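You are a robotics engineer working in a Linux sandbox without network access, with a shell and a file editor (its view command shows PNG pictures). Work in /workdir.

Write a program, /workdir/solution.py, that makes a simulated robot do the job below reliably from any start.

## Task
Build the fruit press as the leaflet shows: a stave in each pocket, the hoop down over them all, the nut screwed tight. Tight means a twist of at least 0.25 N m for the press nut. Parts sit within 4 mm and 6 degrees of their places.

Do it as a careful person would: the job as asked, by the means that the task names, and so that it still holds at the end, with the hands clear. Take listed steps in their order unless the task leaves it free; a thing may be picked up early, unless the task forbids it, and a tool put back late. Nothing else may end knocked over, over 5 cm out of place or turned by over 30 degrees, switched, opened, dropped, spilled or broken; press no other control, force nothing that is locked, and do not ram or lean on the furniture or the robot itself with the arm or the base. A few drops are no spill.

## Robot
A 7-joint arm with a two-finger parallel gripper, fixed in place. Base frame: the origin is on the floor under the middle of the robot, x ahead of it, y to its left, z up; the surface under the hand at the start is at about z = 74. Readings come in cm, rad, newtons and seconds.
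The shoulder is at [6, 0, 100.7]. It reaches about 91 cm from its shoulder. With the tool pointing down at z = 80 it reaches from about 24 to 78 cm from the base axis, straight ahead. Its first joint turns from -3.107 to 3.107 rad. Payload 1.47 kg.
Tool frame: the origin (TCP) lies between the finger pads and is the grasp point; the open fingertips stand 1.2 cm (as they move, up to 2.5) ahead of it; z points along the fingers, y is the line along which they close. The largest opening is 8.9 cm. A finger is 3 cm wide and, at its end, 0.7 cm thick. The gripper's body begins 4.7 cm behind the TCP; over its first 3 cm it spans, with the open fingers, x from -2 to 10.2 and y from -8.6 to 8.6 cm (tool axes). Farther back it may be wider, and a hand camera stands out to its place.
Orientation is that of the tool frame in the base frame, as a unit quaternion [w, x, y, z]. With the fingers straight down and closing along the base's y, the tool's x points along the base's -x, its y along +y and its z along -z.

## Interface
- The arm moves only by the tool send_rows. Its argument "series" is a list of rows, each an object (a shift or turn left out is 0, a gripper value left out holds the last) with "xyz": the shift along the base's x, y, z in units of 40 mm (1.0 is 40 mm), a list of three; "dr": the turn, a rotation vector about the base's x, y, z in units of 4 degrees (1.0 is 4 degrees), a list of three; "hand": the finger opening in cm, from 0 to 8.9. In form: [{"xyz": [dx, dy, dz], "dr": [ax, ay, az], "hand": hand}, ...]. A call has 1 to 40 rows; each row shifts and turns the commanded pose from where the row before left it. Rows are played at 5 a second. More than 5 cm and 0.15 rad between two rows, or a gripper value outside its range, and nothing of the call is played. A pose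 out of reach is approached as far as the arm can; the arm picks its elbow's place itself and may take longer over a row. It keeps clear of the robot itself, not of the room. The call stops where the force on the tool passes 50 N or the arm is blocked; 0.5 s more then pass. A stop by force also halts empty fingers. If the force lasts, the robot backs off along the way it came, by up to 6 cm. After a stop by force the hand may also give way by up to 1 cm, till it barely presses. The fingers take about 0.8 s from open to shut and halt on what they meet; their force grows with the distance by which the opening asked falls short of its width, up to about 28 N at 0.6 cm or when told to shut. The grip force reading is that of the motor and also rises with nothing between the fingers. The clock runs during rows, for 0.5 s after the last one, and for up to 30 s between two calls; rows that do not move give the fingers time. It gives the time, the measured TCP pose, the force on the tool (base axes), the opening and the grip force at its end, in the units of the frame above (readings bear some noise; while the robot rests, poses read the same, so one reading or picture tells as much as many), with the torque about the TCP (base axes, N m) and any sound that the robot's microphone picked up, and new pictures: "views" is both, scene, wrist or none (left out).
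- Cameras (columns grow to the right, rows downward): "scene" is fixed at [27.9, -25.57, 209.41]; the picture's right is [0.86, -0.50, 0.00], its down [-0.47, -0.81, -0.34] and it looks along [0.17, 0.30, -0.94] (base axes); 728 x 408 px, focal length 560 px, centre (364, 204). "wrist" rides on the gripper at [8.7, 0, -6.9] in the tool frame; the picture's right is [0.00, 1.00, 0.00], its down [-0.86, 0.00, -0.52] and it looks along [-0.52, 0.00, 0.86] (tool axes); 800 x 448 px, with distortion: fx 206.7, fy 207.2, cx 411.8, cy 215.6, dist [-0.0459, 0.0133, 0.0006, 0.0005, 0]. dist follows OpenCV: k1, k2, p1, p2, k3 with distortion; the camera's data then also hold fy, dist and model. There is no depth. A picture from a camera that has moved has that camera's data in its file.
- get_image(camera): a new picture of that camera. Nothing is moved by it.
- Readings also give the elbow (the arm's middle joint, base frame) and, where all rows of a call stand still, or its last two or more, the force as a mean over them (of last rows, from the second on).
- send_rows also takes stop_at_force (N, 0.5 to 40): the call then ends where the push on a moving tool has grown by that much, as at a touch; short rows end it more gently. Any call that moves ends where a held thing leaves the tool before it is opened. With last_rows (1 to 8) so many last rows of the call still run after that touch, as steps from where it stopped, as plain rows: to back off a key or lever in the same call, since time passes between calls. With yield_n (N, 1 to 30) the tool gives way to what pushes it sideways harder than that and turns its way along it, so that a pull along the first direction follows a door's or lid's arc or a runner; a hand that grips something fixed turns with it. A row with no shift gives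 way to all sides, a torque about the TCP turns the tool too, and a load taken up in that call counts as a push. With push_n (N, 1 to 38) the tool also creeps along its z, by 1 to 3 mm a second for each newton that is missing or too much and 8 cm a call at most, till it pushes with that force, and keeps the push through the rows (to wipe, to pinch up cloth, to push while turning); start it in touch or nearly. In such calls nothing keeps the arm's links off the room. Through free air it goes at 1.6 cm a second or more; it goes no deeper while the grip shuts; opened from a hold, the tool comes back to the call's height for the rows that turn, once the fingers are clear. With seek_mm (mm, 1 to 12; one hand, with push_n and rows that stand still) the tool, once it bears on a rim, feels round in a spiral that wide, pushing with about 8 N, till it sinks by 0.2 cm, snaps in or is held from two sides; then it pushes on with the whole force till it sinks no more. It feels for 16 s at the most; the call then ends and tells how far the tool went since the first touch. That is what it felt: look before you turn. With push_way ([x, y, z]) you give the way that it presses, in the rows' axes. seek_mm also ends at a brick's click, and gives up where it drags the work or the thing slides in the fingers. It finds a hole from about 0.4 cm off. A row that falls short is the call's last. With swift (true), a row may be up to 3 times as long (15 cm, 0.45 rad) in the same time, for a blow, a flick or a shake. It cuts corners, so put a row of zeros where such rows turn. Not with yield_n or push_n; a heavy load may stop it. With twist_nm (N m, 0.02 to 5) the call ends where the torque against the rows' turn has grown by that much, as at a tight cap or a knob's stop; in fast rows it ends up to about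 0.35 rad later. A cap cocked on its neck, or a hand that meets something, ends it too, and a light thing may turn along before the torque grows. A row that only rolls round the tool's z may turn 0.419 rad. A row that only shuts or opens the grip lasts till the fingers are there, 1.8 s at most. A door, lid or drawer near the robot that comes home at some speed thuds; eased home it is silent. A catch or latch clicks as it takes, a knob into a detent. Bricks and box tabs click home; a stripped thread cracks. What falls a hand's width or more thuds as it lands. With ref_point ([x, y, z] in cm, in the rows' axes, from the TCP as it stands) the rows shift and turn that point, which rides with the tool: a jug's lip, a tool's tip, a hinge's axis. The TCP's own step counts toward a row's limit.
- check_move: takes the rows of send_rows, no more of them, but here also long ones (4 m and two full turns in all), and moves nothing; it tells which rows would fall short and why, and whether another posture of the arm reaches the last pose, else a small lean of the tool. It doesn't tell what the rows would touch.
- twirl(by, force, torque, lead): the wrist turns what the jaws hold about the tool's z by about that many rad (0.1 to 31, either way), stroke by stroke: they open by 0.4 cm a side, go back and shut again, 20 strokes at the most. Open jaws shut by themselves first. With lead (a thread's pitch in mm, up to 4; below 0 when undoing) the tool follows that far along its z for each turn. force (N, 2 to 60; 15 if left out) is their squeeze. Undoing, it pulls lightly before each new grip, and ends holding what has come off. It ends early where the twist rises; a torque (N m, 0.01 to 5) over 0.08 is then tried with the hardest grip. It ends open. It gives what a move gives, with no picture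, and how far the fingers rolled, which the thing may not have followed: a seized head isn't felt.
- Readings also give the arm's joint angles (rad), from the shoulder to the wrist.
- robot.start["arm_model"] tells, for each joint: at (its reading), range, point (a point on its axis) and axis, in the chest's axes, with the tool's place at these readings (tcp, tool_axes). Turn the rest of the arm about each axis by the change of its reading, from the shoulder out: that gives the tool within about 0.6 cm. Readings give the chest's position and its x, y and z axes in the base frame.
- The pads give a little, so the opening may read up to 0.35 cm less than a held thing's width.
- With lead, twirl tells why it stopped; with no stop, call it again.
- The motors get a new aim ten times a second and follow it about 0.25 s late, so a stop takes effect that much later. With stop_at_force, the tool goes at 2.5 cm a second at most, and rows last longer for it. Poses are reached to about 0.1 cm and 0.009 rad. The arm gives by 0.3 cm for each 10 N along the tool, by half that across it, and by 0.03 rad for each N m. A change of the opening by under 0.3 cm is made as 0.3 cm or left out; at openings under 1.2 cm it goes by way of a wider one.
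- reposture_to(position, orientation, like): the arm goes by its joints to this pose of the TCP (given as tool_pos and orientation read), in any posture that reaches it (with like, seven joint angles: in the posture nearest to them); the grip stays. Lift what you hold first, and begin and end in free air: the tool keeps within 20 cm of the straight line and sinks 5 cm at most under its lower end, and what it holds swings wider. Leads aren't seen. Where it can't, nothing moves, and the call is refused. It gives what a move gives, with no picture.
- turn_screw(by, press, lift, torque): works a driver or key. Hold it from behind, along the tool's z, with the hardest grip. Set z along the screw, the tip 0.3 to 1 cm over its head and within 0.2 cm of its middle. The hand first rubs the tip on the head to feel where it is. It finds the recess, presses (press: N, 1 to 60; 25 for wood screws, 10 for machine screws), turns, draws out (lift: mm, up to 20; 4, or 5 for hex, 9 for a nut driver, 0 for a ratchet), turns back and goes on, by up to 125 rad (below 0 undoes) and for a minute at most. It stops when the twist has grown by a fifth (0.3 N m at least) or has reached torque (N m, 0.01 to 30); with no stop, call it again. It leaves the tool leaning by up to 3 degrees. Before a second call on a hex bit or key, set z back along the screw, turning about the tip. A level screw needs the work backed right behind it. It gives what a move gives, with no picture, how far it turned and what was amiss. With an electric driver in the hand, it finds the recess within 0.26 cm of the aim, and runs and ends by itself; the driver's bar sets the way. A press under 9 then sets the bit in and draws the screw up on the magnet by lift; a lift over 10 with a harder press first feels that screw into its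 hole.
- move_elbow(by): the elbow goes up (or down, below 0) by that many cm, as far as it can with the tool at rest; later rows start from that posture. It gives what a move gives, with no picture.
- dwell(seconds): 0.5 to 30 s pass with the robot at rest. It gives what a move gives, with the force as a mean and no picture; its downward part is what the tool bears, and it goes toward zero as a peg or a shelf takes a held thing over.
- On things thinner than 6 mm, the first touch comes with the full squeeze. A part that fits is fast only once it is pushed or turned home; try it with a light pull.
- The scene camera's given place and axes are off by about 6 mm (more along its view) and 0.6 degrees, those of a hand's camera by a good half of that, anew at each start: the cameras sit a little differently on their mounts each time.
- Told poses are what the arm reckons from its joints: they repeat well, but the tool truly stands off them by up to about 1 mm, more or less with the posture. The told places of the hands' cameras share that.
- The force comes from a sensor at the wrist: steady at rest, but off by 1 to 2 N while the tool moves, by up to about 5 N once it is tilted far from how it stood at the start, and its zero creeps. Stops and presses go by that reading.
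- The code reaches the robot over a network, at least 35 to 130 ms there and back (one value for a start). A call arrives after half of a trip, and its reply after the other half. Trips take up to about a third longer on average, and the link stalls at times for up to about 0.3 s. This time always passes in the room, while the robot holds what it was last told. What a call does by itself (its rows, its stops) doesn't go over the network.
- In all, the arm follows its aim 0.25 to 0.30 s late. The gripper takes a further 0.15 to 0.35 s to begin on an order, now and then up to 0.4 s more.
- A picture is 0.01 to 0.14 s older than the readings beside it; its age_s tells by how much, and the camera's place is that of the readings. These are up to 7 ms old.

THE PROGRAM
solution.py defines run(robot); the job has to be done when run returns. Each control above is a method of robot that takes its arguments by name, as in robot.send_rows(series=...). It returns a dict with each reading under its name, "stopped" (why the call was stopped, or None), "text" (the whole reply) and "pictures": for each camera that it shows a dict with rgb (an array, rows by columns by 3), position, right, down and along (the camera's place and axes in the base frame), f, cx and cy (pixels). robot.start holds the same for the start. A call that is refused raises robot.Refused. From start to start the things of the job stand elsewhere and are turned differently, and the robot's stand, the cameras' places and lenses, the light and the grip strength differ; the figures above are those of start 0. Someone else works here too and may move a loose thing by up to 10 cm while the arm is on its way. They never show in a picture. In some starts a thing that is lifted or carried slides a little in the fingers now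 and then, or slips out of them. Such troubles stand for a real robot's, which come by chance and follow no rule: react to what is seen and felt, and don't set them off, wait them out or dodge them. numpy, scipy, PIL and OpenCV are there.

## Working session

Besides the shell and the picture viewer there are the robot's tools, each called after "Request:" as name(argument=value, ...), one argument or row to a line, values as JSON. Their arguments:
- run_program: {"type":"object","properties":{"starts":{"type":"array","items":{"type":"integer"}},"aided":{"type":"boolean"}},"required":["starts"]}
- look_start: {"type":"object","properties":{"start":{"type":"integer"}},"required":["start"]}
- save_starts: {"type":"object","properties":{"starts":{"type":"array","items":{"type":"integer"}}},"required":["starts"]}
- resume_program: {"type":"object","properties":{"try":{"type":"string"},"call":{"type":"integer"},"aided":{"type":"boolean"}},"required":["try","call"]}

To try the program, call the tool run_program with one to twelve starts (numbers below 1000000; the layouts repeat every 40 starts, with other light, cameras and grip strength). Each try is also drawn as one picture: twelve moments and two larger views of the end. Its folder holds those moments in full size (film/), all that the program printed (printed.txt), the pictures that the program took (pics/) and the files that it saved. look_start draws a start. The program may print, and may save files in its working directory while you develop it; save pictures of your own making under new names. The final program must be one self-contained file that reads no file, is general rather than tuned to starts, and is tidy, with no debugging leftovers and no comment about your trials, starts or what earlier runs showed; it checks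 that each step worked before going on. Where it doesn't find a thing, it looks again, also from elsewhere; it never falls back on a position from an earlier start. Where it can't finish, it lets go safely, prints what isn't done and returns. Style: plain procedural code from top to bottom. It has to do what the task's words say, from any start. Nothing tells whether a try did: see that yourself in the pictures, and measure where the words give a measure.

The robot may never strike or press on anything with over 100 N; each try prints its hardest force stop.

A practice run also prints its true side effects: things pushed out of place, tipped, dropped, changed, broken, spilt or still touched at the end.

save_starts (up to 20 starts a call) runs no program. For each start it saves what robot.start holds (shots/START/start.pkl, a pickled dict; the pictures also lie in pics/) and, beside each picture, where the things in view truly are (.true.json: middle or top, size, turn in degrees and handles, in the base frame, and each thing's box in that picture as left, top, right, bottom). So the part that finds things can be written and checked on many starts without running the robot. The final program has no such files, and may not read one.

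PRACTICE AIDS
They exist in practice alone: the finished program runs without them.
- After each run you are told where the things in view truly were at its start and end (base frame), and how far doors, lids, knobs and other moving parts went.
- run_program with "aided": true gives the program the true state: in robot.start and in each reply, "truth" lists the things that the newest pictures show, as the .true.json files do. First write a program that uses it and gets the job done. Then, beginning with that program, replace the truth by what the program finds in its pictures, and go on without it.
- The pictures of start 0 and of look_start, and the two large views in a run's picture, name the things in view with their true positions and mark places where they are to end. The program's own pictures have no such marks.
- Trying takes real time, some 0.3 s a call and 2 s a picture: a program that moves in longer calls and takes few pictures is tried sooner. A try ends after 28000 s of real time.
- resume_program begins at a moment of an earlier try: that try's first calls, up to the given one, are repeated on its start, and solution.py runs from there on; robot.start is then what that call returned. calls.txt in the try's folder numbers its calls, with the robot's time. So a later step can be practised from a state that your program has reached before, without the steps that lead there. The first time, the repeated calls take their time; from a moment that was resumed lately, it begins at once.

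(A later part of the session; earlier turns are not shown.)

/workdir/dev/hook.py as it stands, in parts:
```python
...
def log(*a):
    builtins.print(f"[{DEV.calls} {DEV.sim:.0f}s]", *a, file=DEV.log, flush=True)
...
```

Request:
run_program(
  starts=[2,9,14],
  aided=true,
)

```text
start 2: the program ran to its end; ended at 522 s after 251 calls; force stops 0; side effects: none; picture: runs/015_start2/film.png
truly, at the start (base frame, cm): press pan middle [49.1, 12.7, 81.3], turned 31.0 degrees; stave middle [28.1, 32.4, 78.8], turned 46.0 degrees; stave middle [31.3, 35.7, 78.8], turned 46.0 degrees; stave middle [34.4, 38.9, 78.8], turned 46.0 degrees; stave middle [32.7, 28.0, 78.8], turned 46.0 degrees; stave middle [35.9, 31.2, 78.8], turned 46.0 degrees; stave middle [39.0, 34.4, 78.8], turned 46.0 degrees; stave middle [37.3, 23.5, 78.8], turned 46.0 degrees; stave middle [40.4, 26.7, 78.8], turned 46.0 degrees; stave middle [43.6, 29.9, 78.8], turned 46.0 degrees; stave middle [42.2, 37.6, 78.8], turned 46.0 degrees; basket hoop middle [87.4, -0.9, 75.9], turned 145.0 degrees; strainer disc middle [73.9, 9.5, 75.7], turned 10.0 degrees; pressing plate middle [77.4, -11.5, 77.1], turned -46.0 degrees; spacer block middle [57.6, -11.4, 76.2], turned -21.0 degrees; thrust washer middle [65.2, -12.8, 75.4], turned -46.0 degrees
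truly, at the end (base frame, cm): press pan middle [49.1, 12.7, 81.3], turned 31.0 degrees; stave middle [27.2, 32.5, 79.6], turned 49.0 degrees; stave middle [30.9, 35.6, 78.8], turned 49.0 degrees; stave middle [33.8, 38.9, 78.8], turned 48.0 degrees; stave middle [44.7, 16.7, 81.2], turned -40.0 degrees; stave middle [43.5, 13.8, 81.2], turned -5.0 degrees; stave middle [44.2, 10.7, 81.2], turned -149.0 degrees; stave middle [53.1, 16.0, 81.2], turned 31.0 degrees; stave middle [50.6, 18.1, 81.2], turned 67.0 degrees; stave middle [47.4, 18.4, 81.2], turned 103.0 degrees; stave middle [41.6, 38.0, 78.8], turned 48.0 degrees; basket hoop middle [87.4, -0.9, 75.9], turned 145.0 degrees; strainer disc middle [48.6, 13.4, 78.1], turned 9.0 degrees; pressing plate middle [48.6, 13.4, 80.9], turned -14.0 degrees; spacer block middle [57.6, -11.4, 76.2], turned -21.0 degrees; thrust washer middle [65.2, -12.8, 75.4], turned -46.0 degrees
stave 5: it does not sit in its place
stave 5: no grip reaches it
stave 5: no grip reaches it
stave 5: no grip reaches it
stave 5: no grip reaches it
stave 5: no grip reaches it
stave 5: no grip reaches it
Not done: the stave 5 is not in its place
sim 522.1 calls 251 pics 59 real 508

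start 9: the program ran to its end; ended at 1252 s after 569 calls; force stops 0; side effects: none; picture: runs/015_start9/film.png
truly, at the start (base frame, cm): press pan middle [54.6, 30.3, 81.3], turned -133.0 degrees; stave middle [21.9, 49.5, 78.8], turned 35.0 degrees; stave middle [25.6, 52.1, 78.8], turned 35.0 degrees; stave middle [29.3, 54.7, 78.8], turned 35.0 degrees; stave middle [25.6, 44.3, 78.8], turned 35.0 degrees; stave middle [29.3, 46.9, 78.8], turned 35.0 degrees; stave middle [33.0, 49.5, 78.8], turned 35.0 degrees; stave middle [29.3, 39.0, 78.8], turned 35.0 degrees; stave middle [33.0, 41.6, 78.8], turned 35.0 degrees; stave middle [36.7, 44.2, 78.8], turned 35.0 degrees; stave middle [36.7, 52.0, 78.8], turned 35.0 degrees; basket hoop middle [81.2, 18.1, 75.9], turned -46.0 degrees; strainer disc middle [68.9, 12.5, 75.7], turned -46.0 degrees; pressing plate middle [77.4, 3.8, 77.1], turned -46.0 degrees; spacer block middle [58.2, 11.4, 76.2], turned 67.0 degrees; thrust washer middle [87.7, 6.5, 75.4], turned 137.0 degrees
truly, at the end (base frame, cm): press pan middle [54.6, 30.3, 81.3], turned -133.0 degrees; stave middle [52.7, 34.3, 81.2], turned -61.0 degrees; stave middle [55.8, 34.9, 81.2], turned -96.0 degrees; stave middle [58.7, 33.5, 81.2], turned -134.0 degrees; stave middle [60.3, 30.8, 81.2], turned 11.0 degrees; stave middle [54.6, 24.6, 81.2], turned -97.0 degrees; stave middle [59.9, 27.6, 81.2], turned -25.0 degrees; basket hoop middle [55.2, 29.8, 84.3], turned 48.0 degrees; pressing plate middle [55.2, 29.7, 80.9], turned -13.0 degrees; spacer block middle [55.2, 29.8, 84.6], turned -169.0 degrees; thrust washer middle [55.1, 29.8, 86.6], turned 167.0 degrees; press nut middle [55.2, 29.7, 88.5], turned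 35.0 degrees; glass flask middle [25.1, 67.2, 78.6], turned -45.0 degrees; stave board middle [34.2, 50.3, 75.3], turned -54.0 degrees; filter basket middle [30.6, 75.2, 75.2], turned -45.0 degrees; funnel lid middle [37.0, 80.1, 75.3], turned -45.0 degrees
stave 1: it does not sit in its place
stave 0: it does not sit in its place
nut: the fingers met the nut's wings
nut: a place is out of sight
nut: a place is out of sight
Not done: the arm fell short
sim 1251.8 calls 569 pics 100 real 1333

start 14: the program ran to its end; ended at 795 s after 380 calls; force stops 0; side effects: none; picture: runs/015_start14/film.png
truly, at the start (base frame, cm): press pan middle [49.5, -26.0, 81.3], turned 78.0 degrees; stave middle [33.1, 8.4, 78.8], turned -1.0 degrees; stave middle [37.6, 8.3, 78.8], turned -1.0 degrees; stave middle [42.1, 8.2, 78.8], turned -1.0 degrees; stave middle [33.0, 2.0, 78.8], turned -1.0 degrees; stave middle [37.5, 1.9, 78.8], turned -1.0 degrees; stave middle [42.0, 1.8, 78.8], turned -1.0 degrees; stave middle [32.9, -4.4, 78.8], turned -1.0 degrees; stave middle [37.4, -4.5, 78.8], turned -1.0 degrees; stave middle [41.9, -4.6, 78.8], turned -1.0 degrees; stave middle [46.5, 1.7, 78.8], turned -1.0 degrees; basket hoop middle [54.7, -50.2, 75.9], turned -87.0 degrees; strainer disc middle [41.9, -46.2, 75.7], turned -87.0 degrees; pressing plate middle [41.3, -64.5, 77.1], turned 162.0 degrees; spacer block middle [31.6, -39.9, 76.2], turned -84.0 degrees; thrust washer middle [31.7, -47.0, 75.4], turned -100.0 degrees
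truly, at the end (base frame, cm): press pan middle [49.4, -25.9, 81.3], turned 76.0 degrees; stave middle [33.1, 8.4, 78.8], turned -1.0 degrees; stave middle [37.6, 8.3, 78.8], turned -1.0 degrees; stave middle [42.1, 8.2, 78.8], turned -1.0 degrees; stave middle [33.0, 2.0, 78.8], turned -1.0 degrees; stave middle [47.3, -31.2, 80.8], turned -104.0 degrees; stave middle [44.7, -29.0, 81.2], turned -140.0 degrees; stave middle [44.2, -23.0, 81.2], turned 148.0 degrees; stave middle [46.7, -20.9, 81.2], turned 112.0 degrees; stave middle [49.9, -20.7, 81.2], turned 76.0 degrees; stave middle [43.5, -26.1, 81.2], turned -176.0 degrees; basket hoop middle [54.7, -50.2, 75.9], turned -87.0 degrees; pressing plate middle [48.7, -25.7, 80.9], turned -165.0 degrees; spacer block middle [31.6, -39.9, 76.2], turned -84.0 degrees; thrust washer middle [31.7, -47.0, 75.4], turned -100.0 degrees; press nut middle [29.7, -59.4, 76.2], turned -78.0 degrees
strainer: the fingers missed it
stave 0: it does not sit in its place
stave 4: it does not sit in its place
stave 4: it does not sit in its place
stave 4: it does not sit in its place
stave 4: it is no longer where it was
stave 4: the fingers met something on the way to it
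stave 4: no grip reaches it
stave 4: no grip reaches it
Not done: the stave 4 is not in its place
sim 794.7 calls 380 pics 83 real 747
```

```bash
cd /workdir; cat > dev/lg.sh <<'E'
#!/bin/bash
# lg.sh run pattern before after
grep -m${5:-1} -B$3 -A$4 -E "$2" runs/$1/log.txt | sed -E 's/ +/ /g; s/send_rows/sr/; s/\{.stop_at_force.: ([0-9.]+)\}/f\1/; s/ J \[[^]]*\]//; s/\[ /[/g; s/ \]/]/g' | cut -c1-${6:-150}
E
chmod +x dev/lg.sh; dev/lg.sh 015_start2 "does not sit" 34 0
```

```text
[172 383s] fit STAVE 1 [43.49 13.8 78.93 -4.69 0.1] -> [43.23 13.79 78.49 -2.25 2.14] 0.31
[173 384s] sr 2 [43.51, 13.55, 90.41] F [-0.1, 0.2, -0.1] T [-0.03, -0.05, -0.01] w 1.53 
[174 388s] sr 14 [39.08, 34.47, 90.13] F [-0.4, 0.0, -0.1] T [-0.01, -0.08, -0.01] w 2.58 
[175 388s] pic 36
[175 388s] fit STAVE 3 [39.04 34.37 75. 45.76 0.08] -> [39.02 34.4 75. 46.5 0.06] 0.62
[176 389s] sr 4 [39.04, 34.35, 86.18] F [-0.6, -0.5, 0.2] T [0.07, -0.11, -0.01] w 2.58 
[177 392s] sr 11 f6 [39.11, 34.42, 83.21] F [-0.1, 0.0, 0.2] T [-0.01, -0.03, -0.01] w 2.58 
[178 393s] sr 3 [39.11, 34.42, 83.21] F [-0.3, -0.2, 0.3] T [0.03, -0.06, -0.01] w 2.58 
[179 395s] sr 3 [39.11, 34.42, 83.21] F [-0.6, -0.3, 0.4] T [0.04, -0.11, -0.01] w 2.58 
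[180 396s] sr 3 [39.02, 34.47, 83.21] F [-0.4, -0.1, 0.3] T [0.01, -0.07, -0.01] w 2.58 
[181 397s] sr 1 [39.02, 34.42, 83.17] F [0.0, 0.3, 0.1] T [0.03, -0.07, -0.01] w 0.99 
[182 399s] sr 6 [38.97, 34.44, 85.39] F [-0.5, -0.2, 0.1] T [0.03, -0.1, -0.02] w 0.99 
[183 407s] sr 40 [38.62, 10.66, 87.52] F [-0.5, 0.1, -0.5] T [-0.01, -0.08, -0.01] w 0.99 
[184 409s] sr 5 [39.81, 7.94, 87.91] F [-0.6, -0.1, 0.2] T [0.01, -0.1, -0.01] w 0.99 
[185 409s] pic 37
[185 409s] fit PAN 1 [48.67 13.37 74.02 31.31 0.1] -> [48.65 13.35 74.02 31.25 0.1] 0.86
[185 409s] fit STAVE 1 [39.81 7.89 79.74 -148.98 0.44] -> [39.98 7.57 79.57 -148.37 2.43] 0.68
[186 412s] sr 9 [44.2, 10.64, 88.16] F [-0.6, -0.4, -0.1] T [0.05, -0.11, -0.02] w 0.99 
[187 413s] sr 5 [44.25, 10.7, 87.95] F [-0.6, -0.1, -0.2] T [0.01, -0.11, -0.02] w 0.99 
[188 414s] sr 3 [44.22, 10.7, 87.92] F [-0.8, 0.0, -0.1] T [0.0, -0.13, -0.02] w 0.99 
[189 416s] sr 3 [44.21, 10.7, 87.91] F [-0.5, -0.3, -0.1] T [0.04, -0.1, -0.02] w 0.99 
[190 417s] sr 3 [44.21, 10.7, 87.91] F [-0.6, -0.1, -0.3] T [0.01, -0.11, -0.01] w 0.99 
[191 419s] sr 10 f4 [44.13, 10.73, 86.97] F [-0.7, 0.0, 0.5] T [0.01, -0.04, -0.01] w 0.99 
[192 420s] sr 6 f5 [44.13, 10.74, 86.95] F [-0.4, 0.1, 0.2] T [0.0, -0.07, -0.02] w 0.99 stopped in row 2: the force on the tool changed by as much a
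[193 422s] sr 3 [44.08, 10.67, 87.04] F [-0.6, 0.1, -0.1] T [-0.03, -0.1, -0.02] w 0.99 
[194 423s] sr 6 f5 [44.07, 10.73, 85.83] F [-0.4, 0.4, 0.0] T [0.02, -0.1, -0.01] w 0.99 
[195 425s] sr 1 [44.16, 10.67, 85.84] F [-0.7, 0.0, 0.0] T [-0.01, -0.12, -0.02] w 1.53 
[196 426s] sr 6 [44.14, 10.68, 88.88] F [-0.7, 0.0, -0.3] T [-0.02, -0.12, -0.02] w 1.53 
[197 428s] sr 3 [44.12, 10.67, 90.86] F [-0.6, 0.0, -0.1] T [-0.01, -0.11, -0.02] w 1.53 
[198 428s] pic 38
[198 428s] fit STAVE 1 [44.21 10.66 77.43 -148.75 0.1] -> [44.33 10.69 77.29 -148.03 0.93] 0.57
[198 428s] fit STAVE 1 [44.21 10.66 77.93 -148.75 0.1] -> [44.34 10.84 78.34 -149.35 2.16] 0.57
[198 428s] fit STAVE 1 [44.21 10.66 78.43 -148.75 0.1] -> [44.33 10.81 78.39 -149.24 1.97] 0.55
[198 428s] fit STAVE 1 [44.21 10.66 78.93 -148.75 0.1] -> [44.35 10.66 78.76 -147.32 1.74] 0.48
[198 428s] PRINT stave 5: it does not sit in its place
```

View /workdir/runs/015_start2/film.png

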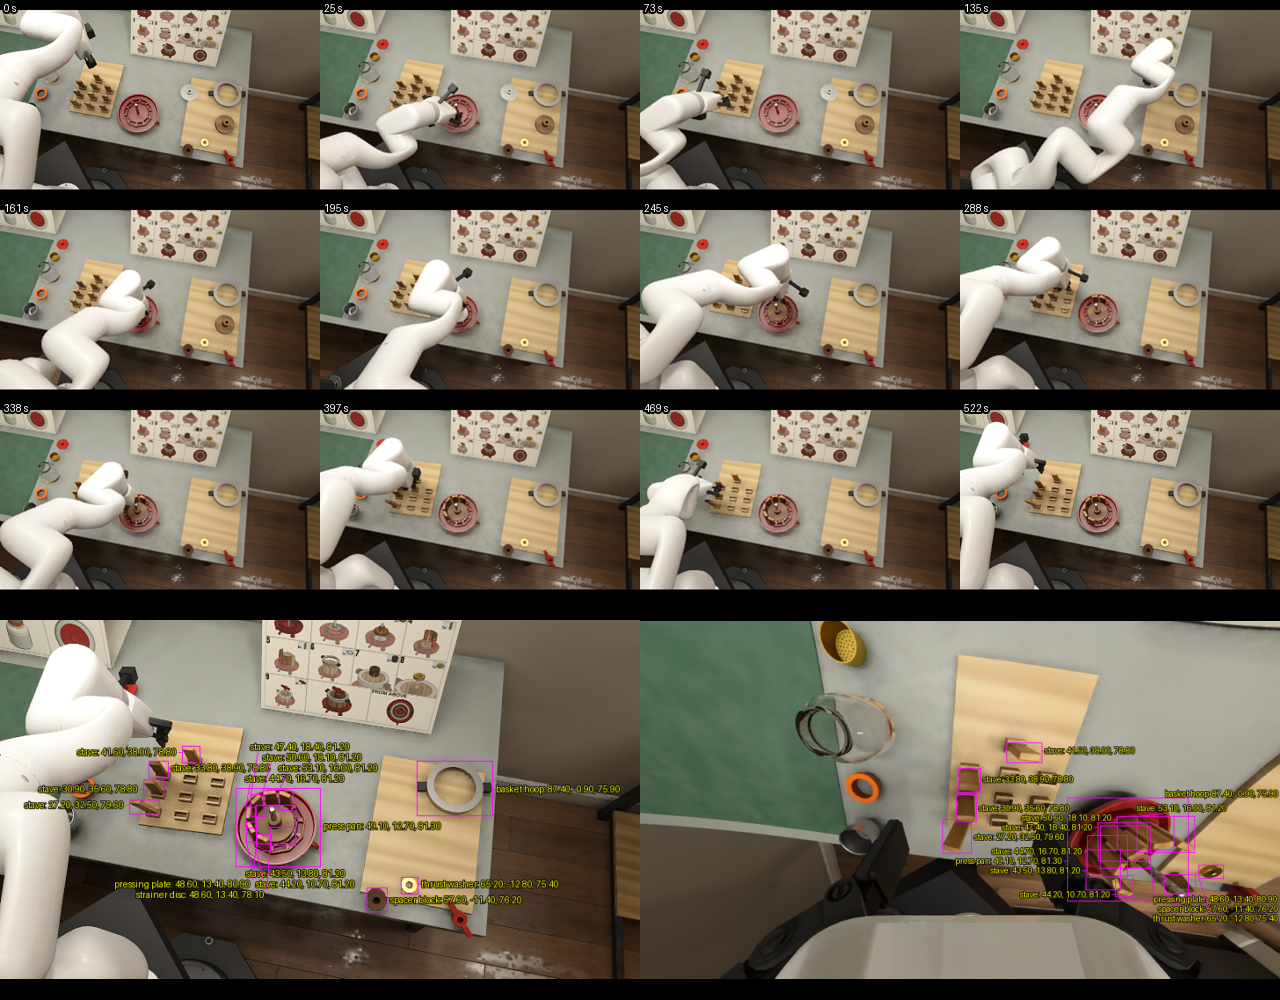

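```bash
cd /workdir; ls; wc -l src/*.py; cat src/a_base.py src/b_parts.py
```

```text
dev
pics
runs
shots
solution.py
src
start0
  151 src/a_base.py
  122 src/b_parts.py
  159 src/c_vision.py
  173 src/d_arm.py
  172 src/e_find.py
  310 src/f_handle.py
   63 src/z_run.py
 1150 total
"""Build the fruit press: strainer, plate, ten staves, hoop, spacer, washer, wing nut.

Lengths are in cm. A pose is a 4 x 4 matrix in the base frame. Every part is described
by a few rings and boxes, which serve to find its edges in the wrist camera's pictures
and to keep the hand clear of it.
"""
from types import SimpleNamespace as Bag

import cv2
import numpy as np
from scipy.spatial.transform import Rotation

TABLE = 74.0
BOARD = 75.0
UP = np.array([0.0, 0.0, 1.0])

arm = Bag()        # the robot, its last reading, its commanded pose and what it holds
eye = Bag()        # the wrist camera's lens and its place on the hand
things = {}        # name -> Bag(kind, pose, fitted) of all that has been found and is not in the hand


class Trouble(Exception):
    """A step did not work."""


# ---------------------------------------------------------------- geometry

def rot(vector):
    return cv2.Rodrigues(np.array(vector, float))[0]


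def turn_of(matrix):
    return Rotation.from_matrix(matrix[:3, :3]).as_rotvec()


def pose(place=(0, 0, 0), axes=np.eye(3)):
    result = np.eye(4)
    result[:3, :3], result[:3, 3] = axes, place
    return result


def spin(angle):
    return pose(axes=rot(UP * angle))


def inverse(frame):
    return pose(-frame[:3, 3] @ frame[:3, :3], frame[:3, :3].T)


def apply(frame, points):
    return points @ frame[:3, :3].T + frame[:3, 3]


def shifted(frame, shift):
    return pose(frame[:3, 3] + shift, frame[:3, :3])


def heading(angle):
    return np.array([np.cos(angle), np.sin(angle), 0.0])


def azimuth(vector):
    return np.arctan2(vector[1], vector[0])


def wrap(angle):
    return (angle + np.pi) % (2 * np.pi) - np.pi


def apart(one, other):
    return np.linalg.norm(one[:3, 3] - other[:3, 3])


def tilt_of(frame):
    return np.arccos(np.clip(frame[2, 2], -1, 1))


def ring(inner, outer, low, high):
    return Bag(round=True, inner=inner, outer=outer, low=low, high=high)


def box(x, y, z):
    return Bag(round=False, low=np.array([x[0], y[0], z[0]], float), high=np.array([x[1], y[1], z[1]], float))


def line(start, end, step=0.3):
    """Points along a straight edge, each followed by the edge's direction."""
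    start, end = np.array(start, float), np.array(end, float)
    length = np.linalg.norm(end - start)
    count = max(5, round(length / step))
    share = (np.arange(count)[:, None] + 1) / (count + 1)
    return np.c_[start + share * (end - start), np.tile((end - start) / length, (count, 1))]


def circle(radius, z, step=0.3):
    angle = np.linspace(0, 2 * np.pi, max(12, round(2 * np.pi * radius / step)), endpoint=False)
    cos, sin, zero = np.cos(angle), np.sin(angle), 0 * angle
    return np.c_[radius * cos, radius * sin, zero + z, -sin, cos, zero]


def carried(frame, edges):
    return np.c_[apply(frame, edges[:, :3]), edges[:, 3:] @ frame[:3, :3].T]


def edges_of(solids):
    edges = []
    for solid in solids:
        if solid.round:
            edges += [circle(r, z) for r in (solid.inner, solid.outer) if r for z in (solid.low, solid.high)]
            continue
        for corner in np.ndindex(2, 2, 2):
            start = np.where(corner, solid.high, solid.low)
            edges += [line(start, np.where(np.arange(3) == axis, solid.high, start))
                      for axis in range(3) if not corner[axis]]
    return np.vstack(edges)


def skin_of(solids, step):
    """Points all over the solids' surfaces."""
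    clouds = []
    for solid in solids:
        low, high = solid.low, solid.high
        if solid.round:
            low, high = (solid.inner, 0, low), (solid.outer, 2 * np.pi * solid.outer, high)
        scales = [np.linspace(a, b, int((b - a) / step) + 2) for a, b in zip(low, high)]
        grid = np.stack(np.meshgrid(*scales), -1).reshape(-1, 3)
        u, v, w = grid[((grid == low) | (grid == high)).any(1)].T
        clouds.append(np.c_[u * np.cos(v / solid.outer), u * np.sin(v / solid.outer), w] if solid.round else np.c_[u, v, w])
    return np.vstack(clouds)


def blocked(solids, points, viewer):
    """Which of the points the solids hide from the viewer (all in the solids' frame)."""
    way = viewer - points
    way[np.abs(way) < 1e-9] = 1e-9
    hit = np.zeros(len(points), bool)
    for solid in solids:
        axes = slice(2, 3) if solid.round else slice(0, 3)
        one = (solid.low + 0.02 - points[:, axes]) / way[:, axes]
        other = (solid.high - 0.02 - points[:, axes]) / way[:, axes]
        first = np.maximum(np.minimum(one, other).max(1), 0)
        last = np.minimum(np.maximum(one, other).min(1), 1)
        crosses = first < last
        if solid.round:
            flat, flat_way = points[:, :2], way[:, :2]
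            nearest = np.clip(-(flat * flat_way).sum(1) / (flat_way ** 2).sum(1), first, last)
            radius = [np.hypot(*(flat + t[:, None] * flat_way).T) for t in (nearest, first, last)]
            crosses &= (radius[0] < solid.outer - 0.02) & (np.maximum(radius[1], radius[2]) > solid.inner + 0.02)
        hit |= crosses
    return hit

# ---------------------------------------------------------------- the parts and the hand
# A part's frame stands in the middle of its underside.

def shape(solids, edges=None, **more):
    skin = skin_of(solids, 0.2)
    middle = (skin.min(0) + skin.max(0)) / 2
    return Bag(solids=solids, skin=skin, middle=middle, edges=edges_of(solids) if edges is None else edges, **more)


def rectangle(x, y, z, step):
    corners = [(x[0], y[0], z), (x[1], y[0], z), (x[1], y[1], z), (x[0], y[1], z)]
    return np.vstack([line(corners[k - 1], corners[k], step) for k in range(4)])


def pan_edges():
    """The rim, the spindle's tip, and each pocket's outer wall and dividing wedges."""
    pocket = np.vstack([line((5.87, -1.3, 5.18), (5.87, 1.3, 5.18))]
                       + [line((4.8, side, 5.0), (5.7, side, 5.0))[::2] for side in (1.335, -1.335)])
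    return np.vstack([circle(8.71, 4.56), circle(8.28, 4.62), circle(0.4, 14.58)]
                     + [carried(spin(k * np.pi / 5), pocket) for k in range(10)])


def fingertip(opening):
    """How far the fingertips stand ahead of the TCP."""
    return np.sqrt(5.5 ** 2 - (opening / 2 - 0.894) ** 2) - 3.0


def hand_solids(opening):
    """Fingers, knuckles and palm in the tool frame."""
    tip, half = fingertip(opening), opening / 2
    solids = []
    for side in (1, -1):
        for inner, outer, back, front in ((0, 0.7, 1.7, 0), (0, 1.3, 4, 1.7), (0, 2.1, 6.5, 4), (-0.3, 4.2, 9, 5.8)):
            solids.append(box((-1.5, 1.5), sorted((side * (half + inner), side * (half + outer))), (tip - back, tip - front)))
    return solids + [box((-2, 2), (-5, 5), (-9, -4.7))]


def pinch(site, width, patch, depth, turns, seating=(), least=0.4, centring=0.4):
    """The ways to pinch a part at one site, each with the tool's pose in the part's frame.

    site: a point at the top of the gripped faces, which lie across the part's y; patch: their
    half width and height; depth: how far below the site the fingertips may go; turns: the turns
    of the part that bring like faces there. The tool may be pitched about the closing line;
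    seating is the range of pitches, in degrees, with which the part can be put in its place;
    least is the shortest stretch of the faces that the pads must cover.
    """
    spots = np.stack(np.meshgrid(np.linspace(-patch[0], patch[0], 7), 0, np.linspace(0, patch[1], 25)), -1).reshape(-1, 3)
    brim = np.linspace((-4, 0, 0.1), (4, 0, 0.1), 81)
    tip, grips = fingertip(width), []
    for degrees in np.arange(-90, 91, 7.5):
        pitch = np.radians(degrees)
        for across in np.arange(-2, 2.1, 0.25):
            for spare in (0, 0.35):
                tool = pose((across, 0, depth - spare - 1.5 * abs(np.sin(pitch))), rot((0, pitch, 0))) @ pose((0, 0, -tip))
                x, _, z = apply(inverse(tool), spots).T
                on_pad = (abs(x) < 1.35) & (z < tip - 0.08) & (z > tip - 2.8)
                contact = np.ptp(z[on_pad]) + (patch[0] == 0) * np.ptp(x[on_pad]) if on_pad.any() else 0
                if contact < least or z.min() < -3:
                    continue
                x, _, z = apply(inverse(tool), brim).T
                beside = brim[(abs(x) < 1.5) & (z < tip), 0]
                lopsided = abs(beside.mean()) if len(beside) and abs(degrees) < 65 else 0.5
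                cost = 0.5 / contact + centring * lopsided + 0.4 * spare + pitch ** 2
                seats = bool(seating) and seating[0] <= degrees <= seating[1]
                grips += [Bag(tool=turn @ pose(site, rot((0, np.pi, 0))) @ tool, width=width, cost=cost, pitch=pitch, seats=seats)
                          for turn in turns]
    return grips


def spins(count):
    return [spin(2 * np.pi * k / count) for k in range(count)]


def tipped(degrees, directions):
    return [pose(axes=rot(heading(2 * np.pi * k / directions) * np.radians(degrees))) for k in range(directions)]


SOCKETS = [(x, y) for y in (-6.4, 0, 6.4) for x in (-4.5, 0, 4.5)] + [(9, 0)]
SPINDLE_TOP = 14.55
QUARTER = np.pi / 2
ON_SIDE = pose(axes=rot((QUARTER, 0, 0)))
ON_FACE = pose(axes=rot((0, QUARTER, 0)))
BODY = [box((-2, 10.4), (-4.5, 4.5), (-12, -4.7)), box((-4.5, 4.5), (-5, 5), (-28, -7.7))]

# rests: the attitudes in which a thing is looked for; clear: how well its edges usually show;
# alike: the turns that leave a part's seat the same; flip: the turn that swaps its like ends.
PAN = shape([ring(0, 8.2, 2.8, 3.4), ring(8.3, 8.6, 3.9, 4.55), ring(4.35, 4.55, 4.4, 5.05), ring(5.95, 6.15, 4.4, 5.05),
             ring(0, 0.57, 3.4, 14.4)], pan_edges(), rests=spins(40)[:4], clear=0.8)
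TRAY = shape([box((-15.68, 15.68), (-11.93, 11.93), (0.9, 1))], rectangle((-15.68, 15.68), (-11.93, 11.93), 1, 1.0),
             rests=spins(120)[:60], clear=0.6)
RACK = shape([box((-7.45, 19.4), (-9.45, 9.45), (0.9, 1))] + [box((x - 1.05, x + 1.05), (y - 1.6, y + 1.6), (1, 2.5)) for x, y in SOCKETS],
             np.vstack([rectangle((-7.45, 19.4), (-9.45, 9.45), 1, 1.0)]
                       + [line((x + side, y - 1.3, 8.53), (x + side, y + 1.3, 8.53)) for x, y in SOCKETS for side in (-0.45, 0.45)]),
             rests=spins(120), clear=0.6)
STRAINER = shape([ring(0.6, 4.1, 0.05, 0.22), ring(0.6, 1.17, 0.22, 1.4)], rests=spins(1) + tipped(12, 6), clear=0.7,
                 alike=spins(24), flip=None, grips=pinch((0, 0, 1.4), 2.35, (0, 1.15), 1.0, spins(24), (-15, 60)))
PLATE = shape([ring(0.6, 4.18, 0.1, 1.37), ring(0.6, 1.48, 1.37, 4.18)], rests=spins(1) + tipped(12, 6), clear=0.8,
              alike=spins(24), flip=None, grips=pinch((0, 0, 4.18), 3.0, (0, 2.8), 2.2, spins(24), (-15, 60)))
SPACER = shape([ring(0.8, 2.09, 0.1, 3.1)], rests=spins(1) + tipped(25, 8) + tipped(90, 24)[:12], clear=0.8,
               alike=spins(24), flip=pose((0, 0, 3.2), rot((np.pi, 0, 0))),
               grips=pinch((0, 0, 3.2), 4.2, (0, 3.2), 2.3, spins(24), (-23, 60)))
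WASHER = shape([ring(0.75, 1.69, 0.04, 0.78)], rests=spins(1) + tipped(20, 8) + tipped(38, 12), clear=0.8,
               alike=spins(24), flip=pose((0, 0, 0.8), rot((np.pi, 0, 0))),
               grips=pinch((0, 0, 0.8), 3.35, (0, 0.8), 0.68, spins(24), (-23, 60)))
NUT = shape([ring(0.6, 1.48, 0.05, 2.36), box((1.4, 4.15), (-0.52, 0.52), (0.92, 2.3)), box((-4.15, -1.4), (-0.52, 0.52), (0.92, 2.3))],
            rests=[tip @ turn for tip in spins(1) + tipped(25, 6) for turn in spins(24)[:12]]
            + [turn @ pose(axes=rot((0, roll, 0))) @ ON_SIDE for roll in (-0.23, 0.23) for turn in spins(24)], clear=0.6,
            alike=spins(2), flip=None,
            grips=pinch((0, 0, 2.4), 3.0, (0, 2.4), 1.8, spins(2), (0, 0))
            + pinch((0, 0, 2.3), 8.3, (0.4, 1.4), 2.0, spins(4)[1::2], least=0.7)
            + pinch((0, 0, 2.3), 8.3, (1.2, 1.4), 2.3, [spin(a) for a in (1.35, 1.79, -1.35, -1.79)], least=2.2))
HOOP = shape([ring(6.13, 6.37, 0, 1.76), ring(4.75, 6.37, 1.6, 1.82),
              box((6.3, 8.4), (-1.1, 1.1), (0.4, 1.6)), box((-8.4, -6.3), (-1.1, 1.1), (0.4, 1.6))],
             rests=spins(24)[:12], clear=0.7, alike=spins(2), flip=None,
             grips=pinch((0, 5.45, 1.8), 1.75, (0, 1.8), 1.4,
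                         [spin(np.radians(a + b)) for a in (-54, -18, 18, 54) for b in (0, 180)], (-23, 60), centring=2.5))
STAVE = shape([box((-0.45, 0.45), (-1.25, 1.25), (0.06, 7.54))],
              rests=spins(24)[:12] + [turn @ side for side in (ON_SIDE, ON_FACE) for turn in spins(36)[:18]], clear=0.6,
              alike=spins(2), flip=pose((0, 0, 7.6), rot((np.pi, 0, 0))),
              grips=pinch((0, 0, 7.6), 1.0, (1.3, 3), 1.9, spins(4)[1::2], (0, 0)) + pinch((0, 0, 7.6), 2.6, (0.5, 3), 2.6, spins(2)))
PARTS = {"hoop": HOOP, "plate": PLATE, "strainer": STRAINER, "nut": NUT, "spacer": SPACER, "washer": WASHER}
```

```bash
cd /workdir; cat src/c_vision.py src/d_arm.py
```

```text
# ---------------------------------------------------------------- seeing

def project(camera, points):
    """Pixels (columns, rows) of points; what is behind the camera lands outside the picture."""
    local = apply(inverse(camera).astype(points.dtype), points)
    depth = np.maximum(local[..., 2], 0.01)
    x, y = np.clip(local[..., 0] / depth, -3, 3), np.clip(local[..., 1] / depth, -3, 3)
    k1, k2, p1, p2 = eye.dist[:4]
    r2 = x * x + y * y
    scale = 1 + r2 * (k1 + k2 * r2) + 2 * p1 * y + 2 * p2 * x
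    return np.stack([eye.f * (x * scale + p2 * r2) + eye.cx, eye.fy * (y * scale + p1 * r2) + eye.cy], -1)


def sample(image, pixels):
    pixels = pixels.astype(np.float32, copy=False)
    return cv2.remap(image, pixels, None, cv2.INTER_LINEAR)


def edge_field(image, blur):
    """Direction of the edge at each pixel as a doubled angle, of length near 1 on a clear edge."""
    gx, gy = cv2.Scharr(image, -1, 1, 0) / 32, cv2.Scharr(image, -1, 0, 1) / 32
    tensor = np.dstack([(gx * gx - gy * gy).sum(2), 2 * (gx * gy).sum(2), (gx * gx + gy * gy).sum(2)])
    tensor = cv2.GaussianBlur(tensor, (0, 0), blur)
    return tensor[..., :2] / (tensor[..., 2:] + 4 * np.percentile(tensor[..., 2], 30) + 6)


def make_view(rgb, tool, opening):
    image = cv2.GaussianBlur(rgb.astype(np.float32), (0, 0), 0.7)
    return Bag(image=image, tool=tool, hand=hand_solids(opening), held=None,
               fine=edge_field(image, 0.7), coarse=edge_field(image, 1.6))


def facing(kind, viewer):
    """The edges and outlines that a part turns toward a viewer (all in the part's frame)."""
    edges = [kind.edges]
    for solid in kind.solids:
        if solid.round and np.hypot(*viewer[:2]) > solid.outer + 1 and solid.high - solid.low > 0.7:
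            for side in (1, -1):
                angle = azimuth(viewer) + side * np.arccos(solid.outer / np.hypot(*viewer[:2]))
                foot = solid.outer * heading(angle)
                edges.append(line(foot + UP * solid.low, foot + UP * solid.high))
    edges = np.vstack(edges)
    return edges[~blocked(kind.solids, edges[:, :3], viewer)]


def outline(kind, frame, view, others=()):
    """Those of a part's edges that neither the hand nor other things hide in a view."""
    camera = view.tool @ eye.mount
    edges = facing(kind, apply(inverse(frame), camera[:3, 3]))
    points = apply(frame, edges[:, :3])
    pixels = project(camera, points)
    rows, columns = view.image.shape[:2]
    seen = (pixels > 6).all(1) & (pixels[:, 0] < columns - 6) & (pixels[:, 1] < rows - 65)
    screens = [(view.hand, view.tool)] + [(other.kind.solids, other.pose) for other in others]
    if view.held and view.held.kind is not kind:
        screens.append((view.held.kind.solids, view.tool @ view.held.pose))
    for solids, place in screens:
        back = inverse(place)
        seen &= ~blocked(solids, apply(back, points), apply(back, camera[:3, 3]))
    return edges[seen]


def traced(camera, edges):
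    """Pixels of the edge points and the edges' normals in the picture."""
    pixels = project(camera, edges[:, :3])
    along = project(camera, edges[:, :3] + 0.02 * edges[:, 3:]) - pixels
    along /= np.linalg.norm(along, axis=1, keepdims=True) + 1e-9
    return pixels, np.c_[-along[:, 1], along[:, 0]]


def doubled(normals):
    return np.c_[normals[:, 0] ** 2 - normals[:, 1] ** 2, 2 * normals[:, 0] * normals[:, 1]].astype(np.float32)


def edge_offsets(image, pixels, normals, reach):
    """How far along its normal the nearest clear edge lies from each pixel, and how clear it is."""
    steps = np.arange(-2 * round(reach) - 3, 2 * round(reach) + 4) / 2
    spots = pixels[:, None] + steps[:, None] * normals[:, None]
    along = np.c_[normals[:, 1], -normals[:, 0]][:, None]
    profile = sum(sample(image, spots + k * along) for k in (-1.2, 0, 1.2)) / 3
    slope = np.linalg.norm(profile[:, 2:] - profile[:, :-2], axis=2)
    before, at, after = slope[:, :-2], slope[:, 1:-1], slope[:, 2:]
    steps = steps[2:-2]
    merit = ((at >= before) & (at > after)) * at / (at + 15) * np.exp(-(steps / reach) ** 2)
    best = np.arange(len(pixels)), merit.argmax(1)
    before, at, after = before[best], at[best], after[best]
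    fraction = np.clip(0.5 * (after - before) / (2 * at - before - after + 1e-6), -0.5, 0.5)
    return steps[best[1]] + fraction / 2, (merit[best] > 0) * at ** 2 / (at ** 2 + 36)


def agreement(kind, frame, views, others=()):
    """From 0 to 1: how well the pictures show the part's edges at this pose."""
    marks = []
    for view in views:
        edges = outline(kind, frame, view, others)
        if len(edges):
            pixels, normals = traced(view.tool @ eye.mount, carried(frame, edges))
            marks.append((sample(view.fine, pixels[None])[0] * doubled(normals)).sum(1))
    return sum(m.sum() for m in marks) / (sum(len(m) for m in marks) + 5)


def fit(kind, start, views, doubt, others=(), reaches=(4, 3, 2, 2, 1.5, 1.5), about=None, mount_doubt=None):
    """Move a pose until the part's edges lie on those in the pictures.

    doubt: how far off the start may be (three cm, three rad) in the frame `about`, by default the
    base's axes at the part's middle. With mount_doubt the camera's place on the hand is fitted too.
    """
    about = pose(apply(start, kind.middle)) if about is None else about
    pivot, axes = about[:3, 3], about[:3, :3]
    frame, total = start, np.zeros(12)
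    prior = np.diag(1 / np.r_[doubt, np.full(6, 1e-6) if mount_doubt is None else mount_doubt] ** 2)
    for reach in reaches:
        normal, pull = prior.copy(), -prior @ total
        for view in views:
            camera = view.tool @ eye.mount
            edges = carried(frame, outline(kind, frame, view, others))
            if len(edges) < 4:
                continue
            points = edges[:, :3]
            pixels, normals = traced(camera, edges)
            offset, clear = edge_offsets(view.image, pixels, normals, reach)
            gain = ((project(camera, points + 0.01 * np.eye(3)[:, None]) - pixels) * normals).sum(2).T / 0.01
            rows = np.c_[gain @ axes, np.cross(points - pivot, gain) @ axes,
                         -gain @ camera[:3, :3], -np.cross(points - camera[:3, 3], gain) @ camera[:3, :3]]
            weight = clear / (1 + (offset / (0.45 * reach)) ** 2)
            normal += rows.T @ (weight[:, None] * rows)
            pull += rows.T @ (weight * offset)
        step = np.linalg.solve(normal, pull)
        total += step
        frame = pose(pivot + axes @ step[:3], rot(axes @ step[3:6])) @ pose(-pivot) @ frame
        pivot = pivot + axes @ step[:3]
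        if mount_doubt is not None:
            eye.mount = eye.mount @ pose(step[6:9], rot(step[9:]))
    return frame, agreement(kind, frame, views, others)


def scan(kind, rests, views, centre, radius, cell=0.35):
    """Poses of a part near a place, the likeliest first; rests are its poses over the origin."""
    steps = (np.arange(28) - 13.5) * cell
    grid = np.stack(np.meshgrid(steps, steps, 0), -1).reshape(-1, 3).astype(np.float32)
    size = 28 * cell
    count = int(np.ceil(2 * radius / size))
    tiles = [np.array([i - (count - 1) / 2, j - (count - 1) / 2, 0]) * size for i, j in np.ndindex(count, count)]
    found = []
    for tile in [tile for tile in tiles if np.linalg.norm(tile) < radius + size / 4]:
        for rest in rests:
            frame = shifted(rest, tile + centre * (1, 1, 0))
            total, points = np.zeros(len(grid)), 5
            for view in views:
                camera = view.tool @ eye.mount
                edges = facing(kind, apply(inverse(frame), camera[:3, 3]))
                edges = carried(frame, edges[np.linspace(0, len(edges) - 1, min(48, len(edges))).astype(int)])
                field = sample(view.coarse, project(camera, edges[:, None, :3].astype(np.float32) + grid))
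                total += np.einsum("pgk,pk->g", field, doubled(traced(camera, edges)[1]))
                points += len(edges)
            found.append((total.max() / points, shifted(frame, grid[total.argmax()])))
    return [frame for _, frame in sorted(found, key=lambda entry: -entry[0])]


# ---------------------------------------------------------------- moving

def note(reply):
    w, x, y, z = reply["orientation"]
    arm.tool = pose(reply["tool_pos"], Rotation.from_quat([x, y, z, w]).as_matrix())
    arm.opening = reply["gripper_width"]
    arm.force = np.array(reply["force"])
    arm.torque = np.array(reply["wrist_torque"])
    arm.stopped = reply["stopped"]


def bearing(point):
    return azimuth(point - arm.shoulder)


def attitude(angle, pitch=0.0):
    """Fingers down with the camera's side toward the angle, then swung toward that side by the pitch."""
    side = heading(angle)
    return np.c_[side, np.cross(-UP, side), -UP] @ rot((0, pitch, 0))


def lean_and_roll(tool):
    """The turn that tips the tool out of the vertical, and the camera's side measured from the arm's bearing."""
    axis = np.cross(-UP, tool[:3, 2])
    sine = np.linalg.norm(axis) + 1e-9
    lean = axis / sine * np.arctan2(sine, -tool[2, 2])
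    return lean, wrap(azimuth(rot(-lean) @ tool[:3, 0]) - bearing(tool[:3, 3]))


def strain(tools):
    """How awkward each of these tool poses is for the arm; infinite where it cannot take it."""
    side, fingers, out = tools[:, :3, 0], tools[:, :3, 2], tools[:, :3, 3] - arm.shoulder
    along = (out * fingers).sum(1)
    stretch = np.hypot(np.sqrt(np.maximum((out ** 2).sum(1) - along ** 2, 0)) - 7.6, along - 24.7)
    lean = np.arccos(np.clip(-fingers[:, 2], -1, 1))
    level_side = side + fingers * (side[:, 2] / (1.001 - fingers[:, 2]))[:, None]
    roll = abs(wrap(azimuth(level_side.T) - azimuth(out.T)))
    overhang = np.maximum(np.hypot(*(out - 24.7 * fingers).T[:2]) - np.maximum(np.hypot(*out.T[:2]), 48), 0)
    cost = lean ** 2 + 0.1 * roll ** 2 + 0.12 * overhang + 2 * np.maximum(-side[:, 2], 0) + 0.3 * np.maximum(stretch - 61.5, 0)
    return np.where((stretch > 21) & (stretch < 63.9) & (roll + 0.5 * lean < 2.6) & (lean < 1.25) & (overhang < 12), cost, np.inf)


def between(start, goal, step):
    """Poses along the straight way to a goal; the wrist never rolls through its stop."""
    (lean, roll), (last_lean, last_roll) = lean_and_roll(start), lean_and_roll(goal)
    place, shift = start[:3, 3], goal[:3, 3] - start[:3, 3]
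    swing = last_roll - roll + wrap(bearing(goal[:3, 3]) - bearing(place))
    count = int(max(np.linalg.norm(shift) / step, np.hypot(swing, np.linalg.norm(last_lean - lean)) / 0.1)) + 1
    return [pose(place + share * shift, rot(lean + share * (last_lean - lean)) @ attitude(bearing(place) + roll + share * swing))
            for share in np.arange(1, count + 1) / count]


def play(poses, hand=None, **options):
    """Send the tool through the poses. True where a stop that was asked for ended the move."""
    rows = [{"xyz": ((other[:3, 3] - one[:3, 3]) / 4).tolist(), "dr": (np.degrees(turn_of(other @ inverse(one))) / 4).tolist()}
            for one, other in zip([arm.aim] + poses, poses)]
    if hand is not None:
        rows[0]["hand"] = float(hand)
    for first in range(0, len(rows), 40):
        note(arm.robot.send_rows(series=rows[first:first + 40], **options))
        astray = apart(arm.tool, poses[first:first + 40][-1]) > 1.0
        if arm.stopped or astray:
            break
    if arm.stopped or astray or "push_n" in options:
        arm.aim, arm.readings = arm.tool, 1
    elif np.linalg.norm(arm.force) < 6:
        # The commanded pose is not told, so it is estimated as a running mean of the readings.
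        arm.readings = min(arm.readings + 1, 4)
        arm.aim = pose(poses[-1][:3, 3] + (arm.tool - poses[-1])[:3, 3] / arm.readings,
                       rot(turn_of(arm.tool @ inverse(poses[-1])) / arm.readings) @ poses[-1][:3, :3])
    else:
        arm.aim = poses[-1]
    if arm.held and (arm.opening < arm.held.width - 0.6 or "left the tool" in (arm.stopped or "")):
        arm.held = None
        raise Trouble("it slipped out of the fingers")
    if not options and (arm.stopped or astray):
        raise Trouble(arm.stopped or "the arm fell short")
    return bool(arm.stopped)


def go(*goals, step=2.5, hand=None):
    poses = [arm.aim]
    for goal in goals:
        poses += between(poses[-1], goal, step) + [goal]
    play(poses[1:] + poses[-1:], hand)


def feel(goal, force=5, step=0.25):
    """Go slowly toward a goal. True where something is touched on the way."""
    return play(between(arm.aim, goal, step) + [goal], stop_at_force=force)


def settle(goal, point=np.zeros(3), within=0.07):
    """Correct the pose until a point of the tool frame is where the goal wants it."""
    for _ in range(3):
        if np.linalg.norm(apply(arm.tool, point) - apply(goal, point)) < within:
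            return
        go(goal)


def set_hand(opening):
    play([arm.aim], opening)


def cells(points):
    return tuple(np.clip(points[..., :2] * 4 + 440, 0, 879).astype(int).T)


def terrain(margin=0.0, without=None):
    """A map of the heights of all known things, in quarter centimetres, widened by a margin."""
    heights = np.full((880, 880), TABLE, np.float32)
    for name, thing in things.items():
        if name != without:
            points = apply(thing.pose, thing.kind.skin)
            np.maximum.at(heights, cells(points), points[:, 2].astype(np.float32))
    size = 2 * round(4 * margin) + 1
    return cv2.dilate(heights, cv2.getStructuringElement(cv2.MORPH_ELLIPSE, (size, size)))


def dip(heights, frame, points):
    """How far the points of a frame dip below the heights."""
    points = apply(frame, points)
    return (heights[cells(points)] - points[:, 2]).max()


def hand_skin(*openings, held=None):
    """Points all over the hand at these openings, and over what it holds."""
    clouds = [skin_of(hand_solids(opening), 0.5) for opening in openings] + [skin_of(BODY, 1.0)]
    return np.vstack(clouds + ([apply(held.pose, held.kind.skin[::3])] if held else []))


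def travel(*goals, hand=None):
    """Go by way of the goals, rising over what is known to be in the way. A part is carried low."""
    poses = [arm.aim]
    for goal in goals:
        poses += between(poses[-1], goal, 2.0 if arm.held else 3.0)
    points = hand_skin(arm.opening, hand or arm.opening, held=arm.held)
    heights = terrain(1.5)
    heights = heights + 0.9 if arm.held else np.maximum(heights + 2.5, TABLE + 9)
    given = np.array([each[2, 3] for each in poses])
    levels = given + [dip(heights, each, points) for each in poses]
    levels = np.maximum(levels, np.maximum(np.r_[levels[1:], 0], np.r_[0, levels[:-1]]))
    kept = [0, -1] if arm.held else slice(None)
    levels[kept] = np.maximum(levels, given)[kept]
    index = np.arange(len(poses))
    levels = (levels - 2.5 * abs(index[:, None] - index)).max(1)
    raised = [shifted(each, UP * lift) for each, lift in zip(poses, levels - given)]
    rise = between(arm.aim, raised[0], 2.0) + raised[:1]
    if hand is not None:
        play(rise)
        rise = raised[:1]
    play(rise + raised + between(raised[-1], poses[-1], 2.0) + poses[-1:] * 2, hand)


def snap():
    view = make_view(arm.robot.get_image(camera="wrist")["pictures"]["wrist"]["rgb"], arm.tool, arm.opening)
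    view.held = arm.held
    return view


def look(target, distance, turn=0.0, pitch=0.0):
    """Take a picture of a place. The camera's side is turned from the arm's bearing; the tool leans as far as it must."""
    outward, heights, points = heading(bearing(target)), terrain(1.5), hand_skin(8.9, held=arm.held)
    for lean in sorted(np.arange(-0.9, 1.2, 0.06), key=abs):
        axes = rot(np.cross(outward, UP) * lean) @ attitude(azimuth(outward) + turn, pitch)
        tool = pose(target - axes @ apply(eye.mount, UP * distance), axes)
        tool = shifted(tool, UP * max(0, dip(heights, tool, points) + 2.5))
        if strain(tool[None])[0] < np.inf:
            travel(tool, hand=8.9 if arm.opening < 8 and not arm.held else None)
            return snap()
    raise Trouble("a place is out of sight")
```

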